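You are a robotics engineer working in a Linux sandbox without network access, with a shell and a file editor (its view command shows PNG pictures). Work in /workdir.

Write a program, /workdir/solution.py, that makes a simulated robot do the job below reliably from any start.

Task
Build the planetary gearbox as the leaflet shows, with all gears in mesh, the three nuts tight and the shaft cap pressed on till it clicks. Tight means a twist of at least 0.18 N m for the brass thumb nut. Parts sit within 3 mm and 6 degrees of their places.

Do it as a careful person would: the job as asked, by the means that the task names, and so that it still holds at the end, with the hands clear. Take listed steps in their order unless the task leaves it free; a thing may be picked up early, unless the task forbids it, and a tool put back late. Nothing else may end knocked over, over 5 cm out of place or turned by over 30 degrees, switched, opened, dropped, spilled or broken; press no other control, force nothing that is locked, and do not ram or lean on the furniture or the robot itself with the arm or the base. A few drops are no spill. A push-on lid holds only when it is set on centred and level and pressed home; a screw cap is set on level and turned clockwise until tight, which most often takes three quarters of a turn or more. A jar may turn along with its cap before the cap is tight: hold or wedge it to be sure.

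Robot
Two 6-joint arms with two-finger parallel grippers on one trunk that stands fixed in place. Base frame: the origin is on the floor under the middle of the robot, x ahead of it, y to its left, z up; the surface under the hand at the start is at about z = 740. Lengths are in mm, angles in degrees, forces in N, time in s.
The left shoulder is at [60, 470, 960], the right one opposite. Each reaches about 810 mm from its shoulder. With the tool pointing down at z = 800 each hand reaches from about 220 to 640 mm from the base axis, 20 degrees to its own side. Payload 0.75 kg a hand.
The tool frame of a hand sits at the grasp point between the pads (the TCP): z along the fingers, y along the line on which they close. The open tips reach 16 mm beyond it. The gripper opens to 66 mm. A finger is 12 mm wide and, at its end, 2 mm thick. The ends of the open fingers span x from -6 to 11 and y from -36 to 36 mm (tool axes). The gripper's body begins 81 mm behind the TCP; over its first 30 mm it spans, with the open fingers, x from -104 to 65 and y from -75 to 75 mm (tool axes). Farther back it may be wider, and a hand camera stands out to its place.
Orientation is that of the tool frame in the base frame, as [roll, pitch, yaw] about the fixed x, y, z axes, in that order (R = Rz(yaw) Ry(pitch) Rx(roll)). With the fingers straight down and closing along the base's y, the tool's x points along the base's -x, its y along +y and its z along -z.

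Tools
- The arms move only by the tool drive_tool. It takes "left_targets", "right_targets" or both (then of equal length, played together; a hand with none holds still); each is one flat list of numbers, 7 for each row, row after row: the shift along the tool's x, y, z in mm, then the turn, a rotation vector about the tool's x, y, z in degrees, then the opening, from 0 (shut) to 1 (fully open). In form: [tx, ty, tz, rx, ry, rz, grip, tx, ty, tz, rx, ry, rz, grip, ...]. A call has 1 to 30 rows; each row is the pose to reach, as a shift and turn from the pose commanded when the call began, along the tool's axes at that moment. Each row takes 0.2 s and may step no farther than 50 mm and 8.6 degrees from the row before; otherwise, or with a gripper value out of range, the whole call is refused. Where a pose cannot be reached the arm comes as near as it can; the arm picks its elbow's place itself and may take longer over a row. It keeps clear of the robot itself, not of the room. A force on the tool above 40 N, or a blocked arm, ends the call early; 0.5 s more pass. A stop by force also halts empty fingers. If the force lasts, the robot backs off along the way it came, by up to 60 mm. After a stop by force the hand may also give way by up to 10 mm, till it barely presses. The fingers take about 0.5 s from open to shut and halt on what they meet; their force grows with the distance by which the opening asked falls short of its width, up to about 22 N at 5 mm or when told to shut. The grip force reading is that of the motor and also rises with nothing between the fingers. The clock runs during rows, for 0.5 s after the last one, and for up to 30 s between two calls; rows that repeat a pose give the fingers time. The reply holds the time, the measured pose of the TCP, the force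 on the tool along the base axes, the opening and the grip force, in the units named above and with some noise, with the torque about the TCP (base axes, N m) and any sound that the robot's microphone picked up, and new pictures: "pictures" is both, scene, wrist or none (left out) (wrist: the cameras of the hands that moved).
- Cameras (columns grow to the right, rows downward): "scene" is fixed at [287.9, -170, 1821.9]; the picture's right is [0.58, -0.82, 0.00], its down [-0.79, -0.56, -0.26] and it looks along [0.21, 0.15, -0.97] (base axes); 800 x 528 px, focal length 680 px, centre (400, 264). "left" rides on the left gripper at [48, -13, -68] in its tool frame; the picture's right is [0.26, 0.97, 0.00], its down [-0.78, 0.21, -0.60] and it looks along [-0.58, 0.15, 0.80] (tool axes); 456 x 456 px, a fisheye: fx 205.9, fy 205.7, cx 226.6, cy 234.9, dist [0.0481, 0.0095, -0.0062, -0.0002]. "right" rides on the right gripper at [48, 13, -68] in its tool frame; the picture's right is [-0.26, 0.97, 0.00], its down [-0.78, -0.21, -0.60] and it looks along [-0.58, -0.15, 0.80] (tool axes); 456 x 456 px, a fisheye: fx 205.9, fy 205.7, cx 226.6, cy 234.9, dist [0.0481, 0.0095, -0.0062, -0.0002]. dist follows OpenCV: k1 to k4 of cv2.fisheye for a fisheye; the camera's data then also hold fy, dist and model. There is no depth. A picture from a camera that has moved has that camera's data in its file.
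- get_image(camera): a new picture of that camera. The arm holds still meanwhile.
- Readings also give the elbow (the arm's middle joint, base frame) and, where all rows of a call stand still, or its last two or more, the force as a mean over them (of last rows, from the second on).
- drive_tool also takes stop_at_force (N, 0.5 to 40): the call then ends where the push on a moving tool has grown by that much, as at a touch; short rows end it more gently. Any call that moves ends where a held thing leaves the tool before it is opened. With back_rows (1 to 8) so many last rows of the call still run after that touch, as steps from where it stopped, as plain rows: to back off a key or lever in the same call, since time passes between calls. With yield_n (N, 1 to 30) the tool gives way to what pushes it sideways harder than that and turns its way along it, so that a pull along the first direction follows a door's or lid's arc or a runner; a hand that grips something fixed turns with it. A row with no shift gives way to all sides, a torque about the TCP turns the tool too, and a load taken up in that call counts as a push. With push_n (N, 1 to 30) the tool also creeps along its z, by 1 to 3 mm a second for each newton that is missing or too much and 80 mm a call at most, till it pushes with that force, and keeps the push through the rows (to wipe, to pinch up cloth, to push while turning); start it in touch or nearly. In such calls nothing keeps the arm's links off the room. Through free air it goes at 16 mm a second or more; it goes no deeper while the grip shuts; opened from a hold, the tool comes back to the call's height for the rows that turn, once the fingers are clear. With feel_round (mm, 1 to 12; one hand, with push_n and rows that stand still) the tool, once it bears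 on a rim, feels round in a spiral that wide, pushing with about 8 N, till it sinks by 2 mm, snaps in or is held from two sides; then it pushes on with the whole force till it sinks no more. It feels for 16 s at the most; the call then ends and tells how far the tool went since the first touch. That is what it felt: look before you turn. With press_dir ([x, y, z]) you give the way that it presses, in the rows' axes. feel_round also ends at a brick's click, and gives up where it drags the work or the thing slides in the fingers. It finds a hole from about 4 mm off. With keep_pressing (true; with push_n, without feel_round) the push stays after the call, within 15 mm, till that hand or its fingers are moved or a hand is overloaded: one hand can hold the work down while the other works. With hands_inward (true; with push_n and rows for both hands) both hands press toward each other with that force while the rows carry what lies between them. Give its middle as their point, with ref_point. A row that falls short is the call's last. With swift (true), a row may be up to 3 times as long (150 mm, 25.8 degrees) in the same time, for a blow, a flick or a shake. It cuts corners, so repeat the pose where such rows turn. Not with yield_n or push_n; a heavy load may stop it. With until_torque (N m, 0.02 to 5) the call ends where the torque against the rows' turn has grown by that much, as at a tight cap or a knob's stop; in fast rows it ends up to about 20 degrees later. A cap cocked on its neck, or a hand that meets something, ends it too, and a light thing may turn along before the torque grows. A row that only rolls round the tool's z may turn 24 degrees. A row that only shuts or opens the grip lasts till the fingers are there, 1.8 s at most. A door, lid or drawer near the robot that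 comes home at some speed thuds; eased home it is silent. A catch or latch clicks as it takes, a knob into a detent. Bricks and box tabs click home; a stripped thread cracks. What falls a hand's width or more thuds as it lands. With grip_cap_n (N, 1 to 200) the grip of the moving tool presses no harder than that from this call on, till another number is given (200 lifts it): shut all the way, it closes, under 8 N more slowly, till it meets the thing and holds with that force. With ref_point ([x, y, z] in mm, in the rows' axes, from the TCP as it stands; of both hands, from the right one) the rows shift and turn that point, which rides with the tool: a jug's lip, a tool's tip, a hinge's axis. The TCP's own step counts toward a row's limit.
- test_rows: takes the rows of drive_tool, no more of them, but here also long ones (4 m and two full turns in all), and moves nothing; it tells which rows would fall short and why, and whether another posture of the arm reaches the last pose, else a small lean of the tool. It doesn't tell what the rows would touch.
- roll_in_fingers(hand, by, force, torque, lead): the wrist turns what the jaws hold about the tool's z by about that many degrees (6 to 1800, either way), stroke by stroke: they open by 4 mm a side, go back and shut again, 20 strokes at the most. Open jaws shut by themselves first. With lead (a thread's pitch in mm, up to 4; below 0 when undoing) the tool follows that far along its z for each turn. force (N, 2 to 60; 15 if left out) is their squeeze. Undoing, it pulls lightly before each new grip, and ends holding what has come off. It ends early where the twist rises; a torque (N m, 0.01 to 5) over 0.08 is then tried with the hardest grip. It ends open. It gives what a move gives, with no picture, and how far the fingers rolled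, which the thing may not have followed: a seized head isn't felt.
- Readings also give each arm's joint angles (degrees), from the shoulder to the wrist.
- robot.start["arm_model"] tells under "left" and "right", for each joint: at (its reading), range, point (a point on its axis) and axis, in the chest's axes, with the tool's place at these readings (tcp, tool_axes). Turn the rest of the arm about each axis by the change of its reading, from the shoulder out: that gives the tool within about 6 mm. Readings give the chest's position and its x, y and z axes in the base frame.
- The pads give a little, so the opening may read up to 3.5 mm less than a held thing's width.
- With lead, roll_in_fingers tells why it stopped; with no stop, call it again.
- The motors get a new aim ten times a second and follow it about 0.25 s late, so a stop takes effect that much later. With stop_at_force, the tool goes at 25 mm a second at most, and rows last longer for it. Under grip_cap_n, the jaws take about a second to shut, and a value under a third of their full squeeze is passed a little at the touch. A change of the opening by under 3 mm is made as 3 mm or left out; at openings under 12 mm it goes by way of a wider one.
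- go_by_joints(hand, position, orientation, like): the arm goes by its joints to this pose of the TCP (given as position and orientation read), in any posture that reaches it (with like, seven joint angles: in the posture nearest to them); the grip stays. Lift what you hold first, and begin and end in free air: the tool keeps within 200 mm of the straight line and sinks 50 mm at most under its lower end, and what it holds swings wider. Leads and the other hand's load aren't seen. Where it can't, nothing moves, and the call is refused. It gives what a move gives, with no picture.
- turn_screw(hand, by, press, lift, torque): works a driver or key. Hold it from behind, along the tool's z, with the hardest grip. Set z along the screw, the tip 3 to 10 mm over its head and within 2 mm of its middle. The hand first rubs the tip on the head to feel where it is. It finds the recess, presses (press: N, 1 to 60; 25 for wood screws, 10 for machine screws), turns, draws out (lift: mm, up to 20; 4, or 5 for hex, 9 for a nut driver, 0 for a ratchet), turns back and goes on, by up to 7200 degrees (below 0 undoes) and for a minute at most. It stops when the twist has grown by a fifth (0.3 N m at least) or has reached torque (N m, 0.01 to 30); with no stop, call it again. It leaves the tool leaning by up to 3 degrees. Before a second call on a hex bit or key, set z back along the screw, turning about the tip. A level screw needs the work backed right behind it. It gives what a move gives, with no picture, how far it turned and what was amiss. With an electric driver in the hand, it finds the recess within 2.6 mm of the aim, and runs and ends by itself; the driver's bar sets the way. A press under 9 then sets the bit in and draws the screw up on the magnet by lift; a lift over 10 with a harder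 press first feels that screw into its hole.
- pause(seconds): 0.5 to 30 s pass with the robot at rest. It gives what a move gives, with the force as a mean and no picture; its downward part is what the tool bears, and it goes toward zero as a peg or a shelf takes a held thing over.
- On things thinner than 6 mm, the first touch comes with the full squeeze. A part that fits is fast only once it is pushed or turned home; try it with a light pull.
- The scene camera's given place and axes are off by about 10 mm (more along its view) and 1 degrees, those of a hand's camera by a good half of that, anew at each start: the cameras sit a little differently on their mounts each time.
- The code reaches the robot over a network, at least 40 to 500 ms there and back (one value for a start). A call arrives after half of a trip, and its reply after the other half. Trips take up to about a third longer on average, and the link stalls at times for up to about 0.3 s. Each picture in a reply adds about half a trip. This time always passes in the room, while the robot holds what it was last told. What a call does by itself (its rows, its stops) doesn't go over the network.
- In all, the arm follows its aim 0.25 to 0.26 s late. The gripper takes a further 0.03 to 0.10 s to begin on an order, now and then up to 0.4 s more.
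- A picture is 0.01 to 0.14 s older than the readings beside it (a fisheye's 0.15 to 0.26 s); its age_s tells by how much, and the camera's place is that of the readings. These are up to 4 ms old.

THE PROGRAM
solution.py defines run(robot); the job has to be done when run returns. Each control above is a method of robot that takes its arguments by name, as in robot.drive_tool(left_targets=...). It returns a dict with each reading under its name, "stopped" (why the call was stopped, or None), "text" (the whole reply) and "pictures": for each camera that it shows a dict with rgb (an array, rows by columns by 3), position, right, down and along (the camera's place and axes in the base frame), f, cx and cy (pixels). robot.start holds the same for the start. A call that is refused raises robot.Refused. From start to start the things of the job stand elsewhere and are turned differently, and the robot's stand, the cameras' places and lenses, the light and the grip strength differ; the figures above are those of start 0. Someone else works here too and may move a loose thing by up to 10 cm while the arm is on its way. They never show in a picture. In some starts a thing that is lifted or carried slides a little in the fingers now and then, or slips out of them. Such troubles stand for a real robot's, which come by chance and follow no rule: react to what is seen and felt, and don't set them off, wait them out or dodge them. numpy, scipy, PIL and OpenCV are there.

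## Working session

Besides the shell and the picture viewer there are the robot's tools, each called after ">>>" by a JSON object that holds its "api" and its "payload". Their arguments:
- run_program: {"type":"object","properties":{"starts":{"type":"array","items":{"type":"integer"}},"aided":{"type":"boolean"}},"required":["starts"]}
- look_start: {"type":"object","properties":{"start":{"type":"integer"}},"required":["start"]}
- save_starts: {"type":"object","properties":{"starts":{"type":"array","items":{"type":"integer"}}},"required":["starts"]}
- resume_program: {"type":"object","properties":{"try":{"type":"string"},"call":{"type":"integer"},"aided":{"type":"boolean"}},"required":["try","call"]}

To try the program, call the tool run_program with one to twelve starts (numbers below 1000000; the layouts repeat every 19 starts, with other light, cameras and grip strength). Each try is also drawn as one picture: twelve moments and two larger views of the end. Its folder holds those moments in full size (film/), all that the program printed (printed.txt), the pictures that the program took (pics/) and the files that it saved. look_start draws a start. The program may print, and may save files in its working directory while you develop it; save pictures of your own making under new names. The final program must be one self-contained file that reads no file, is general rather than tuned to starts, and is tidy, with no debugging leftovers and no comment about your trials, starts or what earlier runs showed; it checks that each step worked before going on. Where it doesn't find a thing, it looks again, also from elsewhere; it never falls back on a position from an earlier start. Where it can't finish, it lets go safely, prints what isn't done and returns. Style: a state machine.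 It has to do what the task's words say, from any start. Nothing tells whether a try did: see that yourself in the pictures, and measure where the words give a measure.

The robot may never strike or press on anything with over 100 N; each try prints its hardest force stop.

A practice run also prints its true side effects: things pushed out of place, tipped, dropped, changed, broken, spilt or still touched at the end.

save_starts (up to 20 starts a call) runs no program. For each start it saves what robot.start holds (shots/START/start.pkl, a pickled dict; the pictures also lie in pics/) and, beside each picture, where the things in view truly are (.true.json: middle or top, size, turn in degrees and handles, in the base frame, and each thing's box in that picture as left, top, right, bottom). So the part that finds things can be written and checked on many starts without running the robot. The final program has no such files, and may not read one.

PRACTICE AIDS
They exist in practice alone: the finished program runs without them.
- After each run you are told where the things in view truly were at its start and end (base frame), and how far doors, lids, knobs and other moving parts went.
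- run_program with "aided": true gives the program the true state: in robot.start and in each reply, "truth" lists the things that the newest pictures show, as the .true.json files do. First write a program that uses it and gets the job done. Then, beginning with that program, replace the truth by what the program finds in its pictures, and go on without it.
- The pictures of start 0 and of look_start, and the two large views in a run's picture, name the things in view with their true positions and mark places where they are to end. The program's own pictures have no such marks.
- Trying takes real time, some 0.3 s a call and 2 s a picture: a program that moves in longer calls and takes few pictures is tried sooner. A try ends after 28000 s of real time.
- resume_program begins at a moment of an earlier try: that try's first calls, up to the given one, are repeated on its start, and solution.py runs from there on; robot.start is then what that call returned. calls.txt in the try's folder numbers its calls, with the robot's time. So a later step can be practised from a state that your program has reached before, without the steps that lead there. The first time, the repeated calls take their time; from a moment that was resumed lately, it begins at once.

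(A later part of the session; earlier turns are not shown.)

```bash
cd /workdir && cat src/h_skills.py src/g_work.py
```

```text
# --------------------------------------------------------------------------------------
# Handwork: feeling a part into its seat, and running a nut down
# --------------------------------------------------------------------------------------
NUT_SEATED, NUT_TORQUE, THREAD_PITCH, RUN_UP = 57.4, 0.18, 1.0, 4.0


def feel_in(hand, foot, mouth, bottom, seat):
    """Ease the foot of a held part down through the mouth to the bottom, stirring it where it sticks.

    Return how far above the bottom the foot stays.
    """
    owed, stalls, waits, lowest = -hand.idle, 0, 5, np.inf
    log = []  # dev
    for _ in range(60):
        here = apply(hand.tool, foot)
        rise = here[2] - bottom[2]
        miss = (bottom + (mouth - bottom) * np.clip((rise - seat.rim + 8) / 5, 0, 1) - here)[:2]
        if rise < lowest - 1:
            lowest, stalls = rise, 0
        near, astray = rise < seat.rim + 1.2, length(miss) > 0.5
        log.append('%.1f(%.1f %.1f)' % (rise, *miss))  # dev
        if rise <= seat.free or owed > 14 or stalls >= (2 if rise < seat.free + 1.5 else 7):
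            break
        if rise > seat.rim + 2.8:
            down = float(np.clip((rise - seat.rim - 2) / 2, 1.3, 4))
            hand.glide(foot, np.r_[0.5 * miss, -down])
        elif rise > seat.rim + 0.3 and astray and waits:
            down, waits = 0.0, waits - 1
            hand.glide(foot, np.r_[0.5 * miss, 0], 0.6 * (-1) ** waits)
        elif owed < 2.8 or not near:
            down = 1.6 if rise > seat.rim - 2 else float(np.clip(rise - seat.free + 0.4, 1.3, 2.6))
            hand.glide(foot, np.r_[0.5 * astray * miss, -down])
        else:
            down, stalls = 0.8 * bool(stalls), stalls + 1
            hand.jiggle(foot, np.r_[0.8 * miss, -down if down else 1.0], min(0.8 + 0.35 * stalls, 2.5), seat.roll, 100.0 * stalls)
            log.append('J')  # dev
        sunk = here[2] - apply(hand.tool, foot)[2]
        owed = still_owed(owed, down, sunk)
        if not near and rise - sunk < seat.rim + 1.2:
            owed = min(owed, 1.0)
    if owed > 7.5:
        hand.relax()
    note('  lowered to %.1f owed %.1f:' % (rise, owed), *log[3:])  # dev
    return apply(hand.tool, foot)[2] - bottom[2]


def touch(hand, tool, drums):
    """Bring the shut fingers down on what lies at the corner of this pose."""
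    hand.opening = 3.0
    hand.travel(raised(tool, 30), drums)
    hand.move(raised(tool, 12), pace=12)
    above = hand.settle(CORNER, apply(tool, CORNER) + 2 * UP, 6.0)
    note('  touched', above, hand.lift)  # dev
    if abs(above) > 5:
        raise Trouble("the fingers do not rest where they should")


class Strokes:
    """Swings of a hand about a nut. The arm's errors at both ends of the swing are learned and made up for.

    The fingers shut only after a short run-up, since the joints jerk as their friction changes sides.
    """

    def __init__(self, hand, top, lean, first, last):
        self.hand, self.lean, self.first, self.last = hand, lean, first - RUN_UP, last
        self.top = self.seen = top
        self.lead_first, self.lead_last, self.turns = np.zeros(3), np.zeros(3), 0

    @property
    def start(self):
        return nut_tool(self.seen, self.first, self.lean)

    def tools(self, count=5, drift=ORIGIN):
        return [nut_tool(self.top + lead, azimuth, self.lean) for lead, azimuth in
                zip(np.linspace(self.lead_first, self.lead_last + drift, count), np.linspace(self.first, self.last, count))]

    def error(self, azimuth):
        return apply(self.hand.tool, CORNER) - apply(nut_tool(self.top, azimuth, self.lean), CORNER)

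    def swing_back(self, opening, gain, look=False):
        """Open and swing to the start, about the place where the nut was last seen."""
        self.top = self.seen
        tools = self.tools()
        behind = nut_tool(self.top + self.lead_first, self.first + RUN_UP, self.lean)
        shot = self.hand.sweep([*tools[:0:-1], behind, tools[0]], opening, look)
        self.lead_first = self.lead_first - gain * self.error(self.first)
        return shot

    def rehearse(self):
        """Swing with open fingers till both ends are met well; return whether they are."""
        self.top = self.seen
        for count in range(7):
            self.hand.sweep(self.tools(), STROKE_GAP + 2)
            at_end = self.error(self.last)
            self.lead_last = self.lead_last - 0.7 * at_end
            self.swing_back(STROKE_GAP + 2, 0.7)
            miss = max(length(self.error(self.first)), length(at_end))
            note('  dry', self.error(self.first), at_end, self.lead_first, self.lead_last)  # dev
            if count and miss < 1.6:
                break
        return miss < 3.5

    def turn(self, slow, look):
        """Grip, turn, open and swing back. Return the twist at the end of the turn and, with look, a picture.

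        In a slow turn the pads slip round a seated nut. Each ends a little elsewhere, since their hold depends on it.
        """
        at_start = self.error(self.first)  # dev
        self.turns += 1
        self.hand.sweep(self.tools(29, toward(137.0 * self.turns)) if slow else self.tools(), 0.0)
        twist, gap = self.hand.twist, self.hand.gap
        note('  stroke', at_start.round(1), self.error(self.last).round(1), gap, twist, self.hand.partner.lift, self.lead_first.round(1), self.lead_last.round(1))  # dev
        shot = self.swing_back(STROKE_GAP - 3, 0.3, look)
        if gap < 20:
            raise Trouble("the fingers missed the nut")
        return twist, shot


class Twists:
    """What the strokes on one nut have felt. The twist of quick ones, on a nut that runs freely, is the joints' friction."""
    LEAST, MOST = 12, 20

    def __init__(self):
        self.quick, self.slow, self.lately = [], [], collections.deque(maxlen=3)

    def add(self, twist, slow):
        (self.slow if slow else self.quick).append(twist)
        self.lately.append(twist)

    def beyond_friction(self, twists):
        return np.array(twists) - np.median(self.quick or 0.0)

    @property
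    def stalled(self):
        return len(self.quick) > 5 and self.beyond_friction(self.lately).mean() > (0.04 if len(self.slow) > 3 else 0.07)

    @property
    def tight(self):
        return (self.beyond_friction(self.quick + self.slow) >= NUT_TORQUE).sum() >= 2

    @property
    def enough(self):
        return len(self.slow) >= (self.LEAST if self.tight else self.MOST)


# --------------------------------------------------------------------------------------
# Calibration: each arm learns its true geometry from its own fingers and from the base
# --------------------------------------------------------------------------------------
CALIBRATION_VIEWS = ((40, 130, 20, 40), (150, 110, 15, 50), (30, 110, 55, 45), (110, 190, 60, 20), (60, 95, 15, 30), (0, 80, 25, 42))


def calibrate(hand, attempt):
    """Tie the hand to the frame of the base as it stands; raise Trouble if that fails."""
    hand.shoulder, hand.offsets, hand.mount, hand.sightings = hand.given_shoulder, np.zeros(6), hand.given_mount, []
    shots = []
    for gap in (66, 33, 10):
        hand.opening = gap
        spot = np.array([470, hand.sign * (60 + 2.5 * gap), 0]) + 70 * min(attempt, 1) * toward(140.0 * attempt)
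        shots.append(hand.move(hand.view_pose(spot, 960), pace=45, look=True))
    hand.fingers = fit_mount(shots, hand.given_mount)
    hand.mount, hand.opening = hand.fingers.frame, FULL_GAP
    found = [(fit, shot) for shot in shots for fit in [find_base(hand.locate(shot), DISC_LEVEL)] if fit]
    note(hand.side, 'mount', twist_between(hand.given_mount, hand.mount), hand.fingers.share, [(f.count, round(f.share, 2)) for f, _ in found])  # dev
    if not found or hand.fingers.share < 0.4:
        raise Trouble(f"the {hand.side} camera does not see the base and its own fingers")
    fit, shot = max(found, key=lambda pair: pair[0].count)
    to_work = inverse(pose(np.r_[fit.frame[:2, 3], DISC_LEVEL], about_z(yaw_of(fit.frame))))
    hand.shoulder, fit.frame = to_work @ hand.shoulder, to_work @ fit.frame
    miss = hand.learn(hand.locate(shot), fit)
    for back, height, swing, lean in CALIBRATION_VIEWS:
        place = -back * toward(hand.bearing_to(ORIGIN) - hand.sign * swing)
        shot = hand.move(hand.view_pose(place, height, swing, lean), pace=45, look=True)
        fit = fit_shape([shot], BASE_SHAPE, np.eye(4), (3, 3, 3, 15, 15, 15), (14, 10, 7, 4, 2.5, 1.5, 1.5))
        if fit.share < 0.6:
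            shot = hand.shot()
            fit = find_base(shot, 0.0)
        if fit:
            miss = hand.learn(shot, fit)
            note('   ', twist_between(np.eye(4), fit.frame), fit.share, fit.count, miss)  # dev
        if miss > 6:
            break
    note('offsets', hand.offsets, 'shoulder', twist_between(np.eye(4), hand.shoulder))  # dev
    if miss > 6 or len(hand.sightings) < 6:
        raise Trouble(f"the {hand.side} camera's views of the base do not agree")


# --------------------------------------------------------------------------------------
# What is known of the worktop: the base, the parts and the free places
# --------------------------------------------------------------------------------------
SURVEY_SPOTS = ((-40, 60), (-170, 60), (-170, 230), (-150, 400), (-30, 420), (-40, 240), (80, 400), (80, 230), (70, 70))


class Work:
    def __init__(self):
        self.base, self.parts = np.eye(4), []
        self.middle = self.bare = None
        self.pegs = self.edges = self.decoys = NO_DRUMS
        self.spares = {}

    @property
    def grid(self):
        return level_grid(self.middle, 540, SEARCH_STEP)

    def drums(self, but=None):
        return np.vstack([placed_bulk(BASE_SHAPE, self.base)] + [part.drums for part in self.parts if part is not but])

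    def solids(self, but=None):
        return placed_solids(BASE_SHAPE, self.base) + [solid for part in self.parts if part is not but
                                                       for solid in placed_solids(part.kind.shape, part.frame)]

    def seated(self, kind):
        return [part for part in self.parts if part.kind is kind and part.seat]

    def loose(self, kind):
        return [part for part in self.parts if part.sort is kind and not part.seat]

    def floor_under(self, places):
        """These places, brought down to the base's disc, the board or the table."""
        off_board = (abs(places - self.edges[:, :3].mean(0)) > np.ptp(self.edges[:, :3], axis=0) / 2 + 15)[..., :2].any(-1)
        on_disc = np.linalg.norm((places - self.base[:3, 3])[..., :2], axis=-1) < DISC_RADIUS
        return places * (1, 1, 0) + np.where(on_disc, 0.0, np.where(off_board, TABLE, BOARD))[..., None] * UP

    def with_fallen(self, found, shots, grid, but=None):
        """The dowels that were found standing, together with those that lie on this search grid."""
        fallen = sight_fallen(shots, self.floor_under(grid), np.vstack([self.drums(but)[1:], self.decoys]))
        found = [pair for pair in found if all(length((pair[1].place - part.place)[:2]) > 25 for _, part in fallen)]
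        return found + fallen

    def likeliest(self, found):
        """The sightings in the order of their scores, without those that are well beyond the ends of the board."""
        low, high = self.edges[:, 1].min() - 95, self.edges[:, 1].max() + 95
        return sorted((pair for pair in found if low < pair[1].place[1] < high), key=lambda pair: -pair[0])

    def take_stock(self, shots):
        """Find all parts that are not yet seated, the pegs beside them and the bare patches."""
        self.parts, self.middle = [part for part in self.parts if part.seat], np.r_[self.base[:2, 3], BOARD]
        rough, self.edges = mosaic(shots, self.grid, roughness, 1.0), board_edges(shots, self.grid)
        for kind in LOOKS:
            missing = sum(seat.kind is kind for seat in SEATS) - len(self.seated(kind))
            if missing:
                known = np.vstack([self.drums(), self.decoys])
                found = sight(kind, shots, self.middle, 540, known, known)
                found = self.likeliest(self.with_fallen(found, shots, self.grid) if kind is DOWEL and DOWEL in self.spares else found)
                self.parts += [part for _, part in found[:missing]]
                self.spares[kind] = found[missing:]
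                note(kind.name, *['%.2f@%d,%d' % (score, *part.place[:2]) for score, part in found[:missing + 1]])  # dev
        self.bare = rough < max(0.66, 1.6 * np.median(rough[rough < 0.9]))
        room = room_on(self.grid, self.drums())
        pegs = self.grid[::2, ::2][((ndimage.distance_transform_edt(~self.bare) * SEARCH_STEP > 6.5) & (room > 7) & (room < 45))[::2, ::2]]
        self.pegs = np.c_[pegs[:, :2], np.tile((2.0, 2.0), (len(pegs), 1))]

    def look_for(self, part, shots, reach):
        """(score, part) for what looks like a part round its last place and, once it has been carried, on the base."""
        kind, known, middle = part.sort, np.vstack([self.drums(part), self.decoys]), self.base[:3, 3]
        found = sight(kind, shots, np.r_[part.middle[:2], BOARD], reach, known, known)
        if part.carried and length((part.middle - middle)[:2]) < reach:
            alike = [other.drums for other in self.parts if other is not part and other.kind in (kind, LOOKS_LIKE.get(kind))]
            alike += [placed_bulk(Shape().bulge(POSTS, 8), self.base)] * (kind is DOWEL)
            for floor in {0.0, *(other.seat.top for other in self.seated(PLANET) + self.seated(COVER))}:
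                found += [(score, seen) for score, seen in sight(kind, shots, middle + floor * UP, 90, known, np.vstack([self.decoys, *alike]))
                          if length((seen.place - middle)[:2]) < DISC_RADIUS + 6]
        if kind is DOWEL:
            found = self.with_fallen(found, shots, level_grid(part.middle, reach, SEARCH_STEP), part)
        return self.likeliest([(score * np.clip(1.6 - length((seen.place - part.middle)[:2]) / 170, 0.3, 1), seen) for score, seen in found])

    def rests(self, part, hands):
        """Poses in which the part can be laid down on a bare patch, those that suit both arms first."""
        grid = self.grid
        room = np.float32(np.minimum(ndimage.distance_transform_edt(self.bare) * SEARCH_STEP + 3, room_on(grid, np.vstack([self.drums(part), self.edges]))))
        spots, spot_room = self.floor_under(grid[::5, ::5].reshape(-1, 3)), room[::5, ::5].ravel()
        reach = np.max([np.linalg.norm(spots - hand.shoulder[:3, 3], axis=1) for hand in hands], 0)
        merit = np.minimum(spot_room, 45) - np.maximum(reach, 640) / 3 - np.linalg.norm(spots - self.base[:3, 3], axis=1) / 8
        merit[(spot_room < min(part.kind.radius, 20) + 8) | (reach > 900)] = -np.inf
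        for _ in range(18):
            if np.isfinite(merit.max()):
                spot = spots[merit.argmax()]
                merit[np.linalg.norm(spots - spot, axis=1) < 45] = -np.inf
                for frames in resting_poses(part, spot):
                    drums = Part(part.kind, frames[0]).drums
                    if (sample(room, (drums[:, :2] - grid[0, 0, :2]) / SEARCH_STEP) > drums[:, 3] + 6).all():
                        yield frames

    def seat_frames(self, seat):
        """Where a part meets its seat as things stand now, and where it comes to rest; both at the height of rest."""
        rest = self.base @ pose(seat.place + seat.top * UP)
        pins = [part for part in self.parts if part.seat and part.kind in (DOWEL, SUN) and length(part.seat.place - seat.place) < 1]
        if seat.kind is PLANET:
            sun = self.seated(SUN)[0]
            rest = pose(rest[:3, 3], about_z(2 * heading(pins[0].place - sun.place) - yaw_of(sun.frame) + 190))
        elif seat.kind is RING:
            sides = np.array([heading(planet.place - rest[:3, 3]) for planet in self.seated(PLANET)])
            phases = sides + (wrap(np.array([yaw_of(planet.frame) for planet in self.seated(PLANET)]) - sides, 20) + 10) / 3
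            rest = pose(rest[:3, 3], about_z(np.angle(np.exp(54j * np.radians(phases)).sum(), deg=True) / 54))
        elif seat.kind is COVER:
            rest = spun(rest, 60)
        elif seat.kind is CRANK:
            rest = pose(rest[:3, 3], pins[0].frame[:3, :3])
        on_pin = pins and seat.kind not in (RING, COVER)
        return pose(np.r_[pins[0].place[:2], rest[2, 3]], rest[:3, :3]) if on_pin else rest, rest

    def sits_right(self, seat, frame):
        """Whether a part in this pose is seated; a nut has yet to be run down, and the cap to be pressed on.

        The lean of a small part is hard to see, and counts little where its middle is right down on the seat.
        """
        kind, off = seat.kind, apply(inverse(self.seat_frames(seat)[1]), frame[:3, 3])
        low, high = (-7.5, 5.0) if kind is NUT else (-5.0, 4.0) if kind is CAP else (-3.3, 2.6)
        lean = 7 if kind is CRANK else 5 if kind.radius > 15 else 9 if length(off) > 1.8 else 20
        return length(off[:2]) < 3.3 and low < off[2] < high and lean_of(frame) < lean and (kind is not CRANK or self.off_arm(frame) < 40)

    def turn_sun(self, teeth):
        """Turn the sun's frame on by whole teeth. Its x is taken to point at a flat of the hexagon."""
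        sun = self.seated(SUN)[0]
        sun.frame = spun(sun.frame, teeth * SUN.period)

    def goals(self, seat):
        """All poses in which a part may be let go at its seat."""
        frames = turned_goals(raised(self.seat_frames(seat)[1], seat.free + 2 * (seat.kind in (BEARING, PLANET))), seat.period)
        return frames[[self.off_arm(frame) < 33 for frame in frames]] if seat.kind is CRANK else frames

    def off_arm(self, frame):
        """The angle from a frame's x to the nearest arm of the cover. The crank droops unless it lies over one."""
        return abs(wrap(yaw_of(frame) - yaw_of(self.base) - 60, 120))

    def move_base(self, frame):
        for part in self.parts:
            if part.seat:
                part.frame = frame @ inverse(self.base) @ part.frame
        self.base = frame

    def fit_base(self, shot, but=None, reaches=(10, 7, 4, 2.5, 1.5, 1.5)):
        covers = [cover for cover in self.seated(COVER) if cover is not but]
        shape = base_shape(True, range(len(self.seated(DOWEL)), 3), not self.seated(SUN), not self.seated(RING), not covers)
        for cover in covers:
            shape.join(COVER.shape, inverse(self.base) @ cover.frame)
        level = pose(np.r_[self.base[:2, 3], 0], about_z(yaw_of(self.base)))
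        fit = fit_shape([shot], shape, self.base, (0.2, 0.2, 1, 3, 3, 0.4), reaches, self.solids(), expected=level)
        shot.marks[:] = [m for m in shot.marks if len(m[0].points) != len(shape.points)] + [(shape, fit.frame, self.solids())]  # dev
        return fit

    def anchor(self, shot, but=None, least=0.53, **options):
        """Refit the base, with all that sits on it, to a picture; return whether so much of it was seen."""
        fit = self.fit_base(shot, but, **options)
        note('  base', twist_between(np.eye(4), fit.frame), fit.share, fit.count)  # dev
        seen = fit.share > least and fit.count > 40
        if seen:
            self.move_base(fit.frame)
        return seen

    def align(self, shots, but):
        """Anchor the base to each picture in turn, and make their cameras agree on it; return whether it was seen."""
        seen = []
        for shot in shots:
            before = self.base
            if self.anchor(shot, but):
                for earlier in seen:
                    earlier.locate(self.base @ inverse(before) @ earlier.camera, earlier.mount)
                seen.append(shot)
        return bool(seen)

    def find_again(self, shot):
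        """Like anchor, for a base that may have been shifted and turned."""
        before, fits, unmoved = self.base, [], self.fit_base(shot)
        for place in (before[:3, 3], find_disc(shot, 0.0)):
            for angle in np.arange(-42, 43, 6.0) if place is not None else ():
                self.move_base(pose(np.r_[place[:2], 0], about_z(yaw_of(before) + angle)))
                fits.append(self.fit_base(shot))
        self.move_base((best_of(fits) if best_of(fits).count > 1.1 * unmoved.count + 5 else unmoved).frame)
        if self.anchor(shot):
            return True
        self.move_base(before)
        return False

    def follow(self, shots):
        """Refit the seated dowels and gears, which lean and turn a little in their seats. The cover hides how they are turned."""
        covered = self.seated(COVER)
        for part in self.parts:
            if part.seat and part.kind in ((SUN,) if covered else (DOWEL, SUN, PLANET)):
                others, spread = self.solids(part), (0.01, 0.01, 0.01 if covered else 4, 1.5, 1.5, 0.01)
                fit = best_of(fit_shape(shots, part.kind.shape, frame, spread, others=others)
                              for frame in ([part.frame] if covered else tooth_phases(part.kind, part.frame)))
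                note('  seated', part.kind.name, twist_between(part.frame, fit.frame)[2:5], fit.share, fit.count)  # dev
                if fit.share > 0.4 and fit.count > 15:
                    slip = yaw_of(part.frame) - yaw_of(fit.frame)
                    part.frame = spun(fit.frame, slip - wrap(slip, part.kind.period or 1))
                shots[-1].marks.append((part.kind.shape, part.frame, others))  # dev
```

```bash
cd /workdir && cat src/z_run.py
```

```text
# --------------------------------------------------------------------------------------
# The state machine. Each state does one step, checks it and returns the next state.
# --------------------------------------------------------------------------------------
SETBACKS_PER_SEAT = 14
SLIDES = (0, 0, 0), (-4, 0, 0), (4, 0, 0), (0, 0, -5), (0, 0, -10)


class Job:
    def __init__(self, robot):
        self.robot, self.work = robot, Work()
        self.hands = [Hand(robot, "left"), Hand(robot, "right")]
        self.hands[0].partner, self.hands[1].partner = self.hands[::-1]
        self.step, self.setbacks, self.tries = 0, 0, collections.Counter()
        self.part = self.carry = self.hand = None
        self.calibrated, self.twists, self.doubts = False, Twists(), []

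    @property
    def seat(self):
        return SEATS[self.step]

    @property
    def first_turn(self):
        return FIRST_TURN * (self.seat.kind is NUT)

    @property
    def load(self):
        return apply(self.carry.held, self.part.kind.outline) if self.holding() else NO_LOAD

    def run(self, state):
        while state:
            note('==', state.__name__, self.step, self.hand and self.hand.side, 't', self.hands[0].reply['t'])  # dev
            dev_hook(self, state)  # dev
            try:
                state = state()
            except (Trouble, self.robot.Refused) as trouble:
                state = self.setback(trouble, self.recover)

    def setback(self, reason, state):
        """Count something that went wrong; go on with this state unless it has been too much."""
        print(f"{self.seat.kind.name}: {reason}")
        note('!!', reason)  # dev
        self.setbacks += 1
        return state if self.setbacks <= SETBACKS_PER_SEAT else self.give_up if self.setbacks <= SETBACKS_PER_SEAT + 3 else self.report

    # ----- helpers

    def count(self, what):
        """How often this has happened at the present seat, this time included."""
        self.tries[what] += 1
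        return self.tries[what]

    def nearest_hand(self, place):
        return min(self.hands, key=lambda hand: length(place - hand.shoulder[:3, 3]))

    def use(self, hand):
        """Make this the working hand, with the other one out of its way."""
        self.hand = hand
        self.park(hand.partner)

    def park(self, hand):
        if length(hand.tool[:3, 3] - hand.park_pose()[:3, 3]) > 40:
            hand.travel(hand.park_pose(), self.work.drums())

    def plan(self, part, relay=True):
        work, goals = self.work, self.work.goals(self.seat)
        if part.kind is FALLEN:
            goals = np.vstack([goals @ inverse(top) for top in DOWEL_TOPS.values()])
        for drums in (np.vstack([work.drums(part), work.pegs, work.edges]), work.drums(part)):
            carry = plan_carry(self.hands, part, goals, drums, self.first_turn, work.rests(part, self.hands) if relay else ())
            if carry and carry.cost < NO_WAY_COST:
                break
        return carry

    def views(self, place, side):
        """Three close pictures of a place with open fingers, the last from straight above."""
        hand = self.hand
        hand.opening = FULL_GAP
        tool = hand.view_pose(place, place[2] + 36, -20.0 * side * hand.sign)
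        ahead = ahead_of(tool)
        return [hand.peek(hand.within_reach(shifted(tool, shift)), self.work.drums())
                for shift in (22 * UP - 55 * ahead, 10 * UP - 20 * ahead + 40 * side * np.cross(UP, ahead), ORIGIN)]

    def see_loose(self, shot):
        """Refit the part that the open fingers are above."""
        part = self.part
        fit = fit_shape([shot], part.kind.shape, part.frame, (0.01, 0.01, 2, 2, 2, 0.3), others=self.work.solids(part))
        shot.marks.append((part.kind.shape, fit.frame))  # dev
        note('  near', twist_between(part.frame, fit.frame)[2:], fit.share, fit.count, 'tool', apply(inverse(part.frame), apply(shot.tool, CORNER)) - apply(self.carry.hold.tool, CORNER))  # dev
        if fit.share < 0.35:
            raise Trouble("it is not between the fingers")
        part.frame = fit.frame

    def see_held(self, shot):
        """Refit where the part sits in the fingers; return whether it was seen there."""
        kind, carry, tool = self.part.kind, self.carry, shot.tool
        frame, pivot = tool @ carry.held, pose(carry.hold.point, about_z(carry.hold.azimuth))
        tilt = min(4.0, (kind.radius / 14) ** 2)
        spread = min(tilt, 1.5), 1.3 * tilt, 4, 3, 0.3, 3
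        fit = fit_shape([shot], kind.shape, frame, spread, expected=tool @ carry.taken, pivot=pivot)
        if fit.share < 0.7:
            starts = [start for angle in ((0, -9, 9) if kind.radius > 15 else (0,)) for slide in SLIDES
                      for start in tooth_phases(kind, frame @ pivot @ pose(slide, about_y(angle)) @ inverse(pivot))]
            slid = best_of(fit_shape([shot], kind.shape, start, spread, (6, 4, 2.5, 1.5, 1.5), pivot=pivot) for start in starts)
            if slid.count > 1.15 * fit.count + 5 and slid.share > 0.4:
                fit, carry.taken = slid, inverse(tool) @ slid.frame
        if fit.share > 0.4:
            carry.held = inverse(tool) @ fit.frame
        self.part.frame = tool @ carry.held
        shot.marks.append((kind.shape, fit.frame))  # dev
        note('  in hand', twist_between(np.eye(4), self.carry.hold.tool @ self.carry.held), fit.share, fit.count)  # dev
        return fit.share > 0.4

    def holding(self):
        return self.carry is not None and self.carry.hand.opening == 0 and -6 < self.carry.hand.gap - self.carry.hold.width < 3.5

    def let_go(self):
        hand = self.hand
        self.part.frame = hand.tool @ self.carry.held
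        hand.grip(self.carry.hold.width + LEAVING_ROOM)
        self.carry, self.part.failed_grips = None, []
        hand.move(raised(hand.tool, 10), hand.lifted(hand.tool, 25), pace=10)

    # ----- states

    def calibrate(self):
        for hand in self.hands:
            hand.face_ahead()
            hand.move(hand.park_pose(), pace=45)
        for hand in self.hands:
            calibrate(hand, self.setbacks)
            hand.move(raised(hand.tool, 60), hand.park_pose(), pace=45)
        left, right = (hand.from_robot((500, 0, 750)) for hand in self.hands)
        if length((left - right)[:2]) > 45:
            raise Trouble("the two cameras place the base differently")
        self.calibrated = True
        return self.survey

    def survey(self):
        """Look over the whole worktop and list the loose parts."""
        shots, work = [], self.work
        if self.count("survey") % 2 == 0:
            work.decoys = NO_DRUMS
        for hand in self.hands:
            self.use(hand)
            hand.opening = FULL_GAP
            for x, y in SURVEY_SPOTS:
                place = work.base[:3, 3] + about_z(yaw_of(hand.shoulder)) @ (x, hand.sign * y, 0) + 12 * self.setbacks * toward(110.0 * self.setbacks)
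                shots.append(hand.peek(hand.view_pose(place, 125), work.drums()))
        work.take_stock(shots)
        return self.choose

    def choose(self):
        """Pick the loose part that is handiest for the next seat."""
        parts = self.work.loose(self.seat.kind)
        if not parts:
            return self.setback("none is in sight", self.survey)
        carries = [self.plan(part, relay=False) for part in parts]
        self.part = parts[np.argmin([(carry.cost if carry else NO_WAY_COST) + length(part.place) / 100 for part, carry in zip(parts, carries)])]
        return self.locate

    def locate(self):
        """Measure the part from close by, with the hand that is to take it."""
        part, work = self.part, self.work
        carry = self.plan(part)
        hand = carry.hand if carry else self.nearest_hand(part.place)
        self.use(hand)
        shots = self.views(part.place, np.sign(hand.joints_for(part.frame @ carry.hold.tool)[5]) if carry else hand.side_of_wrist)
        found = work.look_for(part, shots, 130)
        if not found:
            return self.setback("it is not where it was", self.search)
        score, seen = max(found, key=lambda pair: pair[0] - length((pair[1].place - part.middle)[:2]) / 250)
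        rough = seen.frame
        note('  sighted', seen.kind.name, score, rough[:3, 3])  # dev
        if length((seen.place - part.middle)[:2]) > 22 or seen.kind is not part.kind:
            if score < 0.3:
                return self.setback("it is not where it was", self.search)
            part.kind, part.frame = seen.kind, rough
            return self.setback("it has been moved", self.locate)
        fit = measure(part.kind, shots, shifted(rough, max(0, part.place[2] - rough[2, 3] - 8) * UP), work.solids(part))
        for shot in shots:  # dev
            shot.marks.append((part.kind.shape, fit.frame))  # dev
        note('  measured', fit.frame[:3, 3], 'lean', lean_of(fit.frame), 'yaw', yaw_of(fit.frame), fit.share, fit.count)  # dev
        if fit.share < 0.45:
            if fit.share < 0.38 or self.count("unclear") % 2 == 0:
                work.decoys = np.vstack([work.decoys, (*rough[:3, 3], 10.0)])
            return self.setback("its edges do not show clearly", self.search)
        part.frame = fit.frame
        self.carry = self.plan(part)
        if self.carry is None:
            return self.setback("neither hand can take it", self.search)
        return self.locate if self.carry.hand is not hand and self.count("other hand") % 2 else self.take

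    def search(self):
        """Look round the place where the part was last known, from higher up."""
        part, work = self.part, self.work
        self.use(self.nearest_hand(part.place))
        hand = self.hand
        hand.opening, self.carry = FULL_GAP, None
        shots = [hand.peek(hand.view_pose(part.place + 70 * toward(hand.bearing_to(part.place) + angle + 25 * self.setbacks), 140), work.drums(part))
                 for angle in (180, 70, -70)]
        found = work.look_for(part, shots, 220)
        note('  search', *['%.2f@%d,%d' % (score, *seen.place[:2]) + seen.kind.name[0] for score, seen in found[:3]])  # dev
        searches, spares = self.count("search"), work.spares[part.sort]
        if spares and spares[0][0] > max([score for score, _ in found], default=0) and not part.carried:
            found = [spares.pop(0)]
        if found and found[0][0] > 0.22 and searches % 3:
            part.kind, part.frame = found[0][1].kind, found[0][1].frame
            return self.locate
        return self.check if self.tries["at seat"] and searches % 2 else self.survey

    def take(self):
        part, carry, work = self.part, self.carry, self.work
        self.use(carry.hand)
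        hand, kind = self.hand, part.kind
        note('  carry', hand.side, carry.cost, 'relay' * carry.relay, carry.goal[:3, 3].round(), 'lean', carry.hold.lean, 'width', carry.hold.width,  # dev
             hand.joints_for(part.frame @ carry.hold.tool).round(), hand.joints_for(carry.goal @ carry.hold.tool).round())  # dev
        hand.opening = min(FULL_GAP, carry.hold.width + TAKING_ROOM)
        part.failed_grips.append((part.frame @ carry.hold.tool)[:3, 1])
        top = part.drums[:, 2].max() - apply(part.frame @ carry.hold.tool, CORNER)[2]
        self.see_loose(hand.travel(raised(part.frame @ carry.hold.tool, np.clip(top, 9, 40) + 16), work.drums(), look=True))
        for attempt in range(2):
            if attempt:
                hand.move(raised(hand.tool, 10), raised(hand.tool, 25), pace=12)
            self.see_loose(hand.move(raised(part.frame @ carry.hold.tool, 11), pace=12, look=True))
            above = hand.settle(CORNER, apply(part.frame @ carry.hold.tool, CORNER), 2.5 * (kind is FALLEN))
            note('  beside', above)  # dev
            if abs(above) < 1.8:
                break
        if above > 3:
            raise Trouble("the fingers do not get down beside it")
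        hand.grip(0)
        carry.held = carry.taken = inverse(hand.tool) @ part.frame
        if kind is FALLEN:
            carry.held = carry.taken = carry.held @ pose(axes=about_z(wrap(carry.hold.azimuth, 90)))
        carry.held[1, 3] -= apply(carry.held, carry.hold.point)[1]
        note('  gripped', above, hand.gap)  # dev
        if not self.holding():
            raise Trouble("the fingers have not got it")
        if kind is FALLEN and not carry.relay:
            carry.stand_up(part)
        self.tries["at seat"], carry.source, part.carried = 0, part.frame, True
        hand.heard = hand.partner.heard = ""
        hand.move(raised(hand.tool, 8), hand.lifted(hand.tool, 25), pace=8)
        self.see_held(hand.move(hand.lifted(hand.tool, 15), look=True))
        if not self.holding():
            raise Trouble("it has slipped out of the fingers")
        return self.lay_down if carry.relay else self.hover

    def lay_down(self):
        """Stand the part on a bare patch, to take it again with another hold or the other hand."""
        hand, carry, part = self.hand, self.carry, self.part
        self.see_held(hand.travel(raised(carry.goal @ inverse(carry.held), 30), self.work.drums(part), self.load, look=True))
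        tool = carry.goal @ inverse(carry.held)
        hand.move(raised(tool, 12), pace=12)
        foot = apply(carry.held, -part.kind.depth / 2 * UP)
        above = hand.settle(foot, apply(tool, foot), BOARD - TABLE + 5)
        note('  laid', above)  # dev
        self.let_go()
        return self.locate if self.count("laid down") < 3 else self.setback("it had to be laid down once more", self.locate)

    def put_aside(self):
        """Find a place for a part that sits badly in the fingers."""
        hand, carry, drums = self.hand, self.carry, self.work.drums(self.part)
        ways = [way_to_leave(hand, inverse(carry.held), carry.hold.width, frames, drums, hand.side_of_wrist)
                for frames in self.work.rests(self.part, self.hands)]
        carry.goal = min([way for way in ways if way[1] is not None], key=lambda way: way[0], default=(0, carry.source))[1]
        carry.relay = True
        return self.lay_down

    def hover(self):
        """Bring the part over its seat, and measure both."""
        hand, carry, part, seat, work = self.hand, self.carry, self.part, self.seat, self.work
        goal = way_to_leave(hand, inverse(carry.held), carry.hold.width, work.goals(seat), work.drums(part), hand.side_of_wrist, self.first_turn)[1]
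        if goal is None:
            return self.setback("it cannot be seated as it is held", self.put_aside)
        carry.goal = goal
        tool = self.over_seat(seat.rim + 22)
        shot = hand.peek(shifted(tool, -min(28, part.kind.radius + 12) * ahead_of(tool)), work.drums(part), self.load)
        self.see_held(shot)
        least = 0.38 if self.tries["base found"] else 0.53
        if not work.anchor(shot, least=least):
            return self.setback("the base is not where it was", self.find_base)
        work.follow([shot])
        if not np.isfinite(hand.strain(self.over_seat(seat.rim))):
            return self.setback("it has shifted in the fingers", self.hover)
        high = max(seat.rim + 18, (hand.tool @ carry.held)[2, 3] - work.seat_frames(seat)[1][2, 3])
        hand.move(*(self.over_seat(rise) for rise in (high, (high + seat.rim + 18) / 2, seat.rim + 18)), pace=12)
        shot = hand.move(self.over_seat(seat.rim + 7), pace=10, look=True)
        self.see_held(shot)
        work.anchor(shot, least=least, reaches=(6, 4, 2.5, 1.5, 1.5))
        return self.insert

    def over_seat(self, rise):
        """The tool's pose that holds the part so high over its seat, turned about as planned."""
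        mouth = self.work.seat_frames(self.seat)[0]
        angle = yaw_of(self.carry.goal) - yaw_of(mouth)
        return raised(spun(mouth, angle - wrap(angle, self.seat.period or 0.5)), rise) @ inverse(self.carry.held)

    def find_base(self):
        """Look at the base from high up, in case it has been shifted or turned."""
        hand, work = self.hand, self.work
        self.use(hand)
        place = work.base[:3, 3] + 60 * toward(hand.bearing_to(ORIGIN) + 180 + 25 * np.sin(2.0 * self.setbacks))
        shot = hand.peek(hand.view_pose(place, 170), work.drums(self.part), self.load)
        if self.holding():
            self.see_held(shot)
        if not work.find_again(shot):
            return self.setback("the base is not in sight", self.find_base)
        if self.holding():
            self.count("base found")
            return self.hover
        return self.choose if self.part is None else self.tighten if self.part.seat and self.part.kind is NUT else self.check

    def insert(self):
        hand, carry, part, seat, work = self.hand, self.carry, self.part, self.seat, self.work
        mouth, bottom = (apply(frame, -part.kind.depth * UP) for frame in work.seat_frames(seat))
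        pecks = self.count("peck")
        aside = 0.7 * (pecks > 2) * toward(110.0 * pecks)
        foot = apply(carry.held, -part.kind.depth * UP)
        off = apply(hand.tool, foot) - mouth
        if length(off[:2]) > 7 or off[2] < seat.rim:
            return self.setback("it is not above its seat", self.hover)
        rise = feel_in(hand, foot, mouth + aside, bottom, seat)
        if not self.holding():
            raise Trouble("it has slipped out of the fingers")
        if rise > seat.entered:
            hand.relax()
            hand.move(raised(hand.tool, 8), pace=8)
            if part.kind is CRANK and pecks > 1 and rise < 13:
                work.turn_sun(1)
            return self.hover if pecks % 4 else self.setback("it does not go in", self.put_aside)
        if self.first_turn:
            axis = pose(apply(hand.tool, foot))
            hand.sweep([spun(axis, -angle) @ inverse(axis) @ hand.tool for angle in np.linspace(0, self.first_turn, 7)], 0.0)
        self.count("at seat")
        self.let_go()
        return self.check

    def check(self):
        """See that the part which was let go sits where it should."""
        part, seat, work, kind = self.part, self.seat, self.work, self.seat.kind
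        yaw = yaw_of(part.frame)
        shots = self.views(work.seat_frames(seat)[1][:3, 3], self.hand.side_of_wrist)
        if not work.align(shots, part):
            return self.setback("the base is not where it was", self.find_base)
        mouth, rest = work.seat_frames(seat)  # dev
        mouth = work.seat_frames(seat)[0]
        starts = [start for rise in np.arange(0, seat.rim + 3, 5.0) for start in tooth_phases(kind, pose(mouth[:3, 3] + rise * UP, about_z(yaw)))]
        fit = best_fit(shots, kind, starts, work.solids(part), min(3.0, (kind.radius / 14) ** 2), (5, 3, 2, 1.5, 1.5))
        if fit.share < 0.65 or not work.sits_right(seat, fit.frame):
            perched = measure(kind, shots, pose(mouth[:3, 3] + (seat.rim / 2 + 2) * UP, about_z(yaw)), work.solids(part))
            fit = perched if perched.count > 1.15 * fit.count + 5 else fit
        off = apply(inverse(rest), fit.frame[:3, 3])  # dev
        for shot in shots:  # dev
            shot.marks.append((kind.shape, fit.frame, work.solids(part)))  # dev
        note('  result', off, 'lean', lean_of(fit.frame), 'yaw', yaw_of(fit.frame), fit.share, fit.count)  # dev
        if fit.share < 0.4:
            return self.setback("it is not in its seat", self.search)
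        part.kind, part.frame = kind, fit.frame
        if not work.sits_right(seat, fit.frame):
            self.carry = self.plan(part)
            return self.setback("it does not sit right", self.take if self.carry else self.locate)
        part.seat, part.frame = seat, pose(fit.frame[:3, 3], work.base[:3, :3] @ about_z(yaw_of(fit.frame) - yaw_of(work.base)))
        work.follow(shots)
        if kind is COVER:
            work.turn_sun(hex_turn(shots[-1], raised(work.seated(SUN)[0].frame, 30.5)))
        return self.tighten if kind is NUT else self.press_cap if kind is CAP else self.advance

    def advance(self):
        onward = self.find_base if self.seat.kind is NUT else self.choose
        self.step, self.setbacks, self.tries = self.step + 1, 0, collections.Counter()
        self.part, self.twists = None, Twists()
        return onward if self.step < len(SEATS) else self.finish

    def tighten(self):
        """One hand presses on the rim of the base while the other runs the nut down and tightens it."""
        part, work = self.part, self.work
        cost, hand, swing, hold = self.plan_tightening()
        note('  strokes', hand.side, cost, swing[0], swing[1] - swing[2], hand.joints_for(nut_tool(part.place, swing[1], swing[0])).round(),  # dev
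             'holder', apply(hold, CORNER).round(), hand.partner.joints_for(hold).round())  # dev
        self.use(hand)
        hand.opening = STROKE_GAP + 2
        strokes = Strokes(hand, part.place.copy(), *swing)
        self.see_nut(hand.peek(raised(strokes.start, 25), work.drums()), strokes)
        touch(hand.partner, hold, work.drums())
        hand.partner.press(CORNER, 12.0)
        self.see_nut(hand.move(raised(strokes.start, 12), pace=12, look=True), strokes)
        hand.settle(CORNER, apply(strokes.start, CORNER))
        if not strokes.rehearse():
            raise Trouble("the hand does not swing evenly about it")
        down = self.run_down(strokes) < 2
        for each in self.hands:
            each.relax()
            each.move(raised(each.tool, 10), each.lifted(each.tool, 30), pace=12)
        note('  tightened', down, self.twists.tight, np.array(self.twists.slow))  # dev
        if not (down and self.twists.enough) and self.count("not tight") < 3:
            return self.find_base
        if not (down and self.twists.tight):
            fault = f"was not felt to reach {NUT_TORQUE} N m" if down else "has not run down"
            self.doubts.append(f"nut {len(work.seated(NUT))} {fault}")
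        return self.advance

    def plan_tightening(self):
        """(cost, the hand that turns the nut, its swing, the pose in which the other hand holds the base down)"""
        part, work, plans = self.part, self.work, []
        rim = [apply(work.base, 76 * toward(angle)) for angle in np.arange(0.0, 360.0, 10.0) if abs(wrap(angle, 120)) < 35]
        for hand in self.hands:
            cost, *swing = plan_strokes(hand, np.r_[part.place[:2], NUT_SEATED], work.drums(part))
            if np.isfinite(cost):
                swept = np.vstack([gripper_hull(tool, STROKE_GAP) for tool in Strokes(hand, part.place, *swing).tools()])
                hold_cost, hold = plan_touch(hand.partner, rim, work.drums()[1:], swept)
                plans.append((cost + hold_cost / 2, hand, swing, hold))
        best = min(plans, key=lambda plan: plan[0], default=(np.inf,))
        if not np.isfinite(best[0]):
            raise Trouble("the hands cannot both get at the base")
        return best

    def see_nut(self, shot, strokes):
        """Refit the nut on its stud; return how high above its seat it is."""
        shifts = ORIGIN, *4 * toward(np.arange(0.0, 360.0, 60.0)), *8 * toward(np.arange(0.0, 360.0, 30.0))
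        fit = best_of(fit_shape([shot], NUT.shape, pose(strokes.seen + shift), (0.01, 0.01, 0.01, 3, 3, 1.5), (7, 4, 2.5, 1.5))
                      for shift in shifts)
        shot.marks.append((NUT.shape, fit.frame))  # dev
        note('  nut', fit.frame[:3, 3], fit.share, fit.count)  # dev
        if fit.share < 0.4:
            raise Trouble("it is not seen on its stud")
        strokes.seen = fit.frame[:3, 3]
        self.part.frame = raised(self.part.frame, strokes.seen[2] - self.part.place[2])
        return strokes.seen[2] - NUT_SEATED

    def run_down(self, strokes):
        """Turn the nut, slowly once it stalls, till it is tight; return how high above its seat it is."""
        rise, twists = strokes.seen[2] - NUT_SEATED, self.twists
        for count in range(int((max(rise, 0) + 2.5) / THREAD_PITCH * 360 / (strokes.first - strokes.last)) + Twists.MOST):
            slow = twists.stalled and rise < 2.5
            twist, shot = strokes.turn(slow, look=count % (2 if slow else 4) == 1)
            twists.add(twist, slow)
            if shot:
                rise = self.see_nut(shot, strokes)
            if twists.enough:
                break
        return rise

    def press_cap(self):
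        """Press on the cap with shut fingers, harder and harder, till it has clicked."""
        part, work = self.part, self.work
        plans = [(*plan_touch(hand, [part.place], work.drums(part)), hand) for hand in self.hands]
        _, tool, hand = min(plans, key=lambda plan: plan[0] + 2 * (plan[2] is not self.hand))
        self.use(hand)
        touch(hand, tool, work.drums())
        for force in range(6, 27, 4):
            hand.press(CORNER, force)
            note('  pressed', force, hand.lift, hand.heard)  # dev
            if force >= 10 and self.clicked():
                break
        hand.relax()
        hand.move(hand.lifted(hand.tool, 25), pace=12)
        if self.clicked():
            return self.advance
        part.seat = None
        return self.setback("it has not clicked", self.check)

    def clicked(self):
        return any(sound in hand.heard for hand in self.hands for sound in ("snap", "click"))

    def recover(self):
        """After a stop: lift both hands clear, and go on from what they hold."""
        holding, below = self.holding(), self.hand and self.hand.tool[:2, 3]
        for hand in self.hands:
            if hand.tool[2, 3] < 120 or not self.calibrated:
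                if hand is self.hand and not holding:
                    hand.grip(max(hand.opening, hand.gap + LEAVING_ROOM))
                hand.move(raised(hand.tool, 8), hand.lifted(hand.tool, 35), pace=12)
        if not self.calibrated:
            return self.calibrate
        if holding:
            self.see_held(self.hand.grip(0, look=True))
            return self.put_aside if self.carry.relay else self.hover
        if self.part is None:
            return self.survey
        if self.part.seat:
            return self.find_base
        dropped, self.carry = self.carry and self.carry.source is not None, None
        if dropped:
            self.part.frame = pose(np.r_[below, BOARD + self.part.kind.depth])
        return self.check if self.tries["at seat"] else self.search if dropped else self.locate

    def give_up(self):
        """Lay down what is held, and take the hands away."""
        if self.holding():
            self.put_aside()()
        return self.finish

    def finish(self):
        for hand in self.hands:
            self.park(hand)
        return self.report

    def report(self):
        for seat in SEATS[self.step:]:
            print(f"Not done: the {seat.kind.name} at {np.round(seat.place[:2]).tolist()} on the base")
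        for doubt in self.doubts:
            print("Unsure:", doubt)
        if self.step == len(SEATS):
            print("The gearbox is built.")


def run(robot):
    job = Job(robot)
    job.run(job.calibrate)
```

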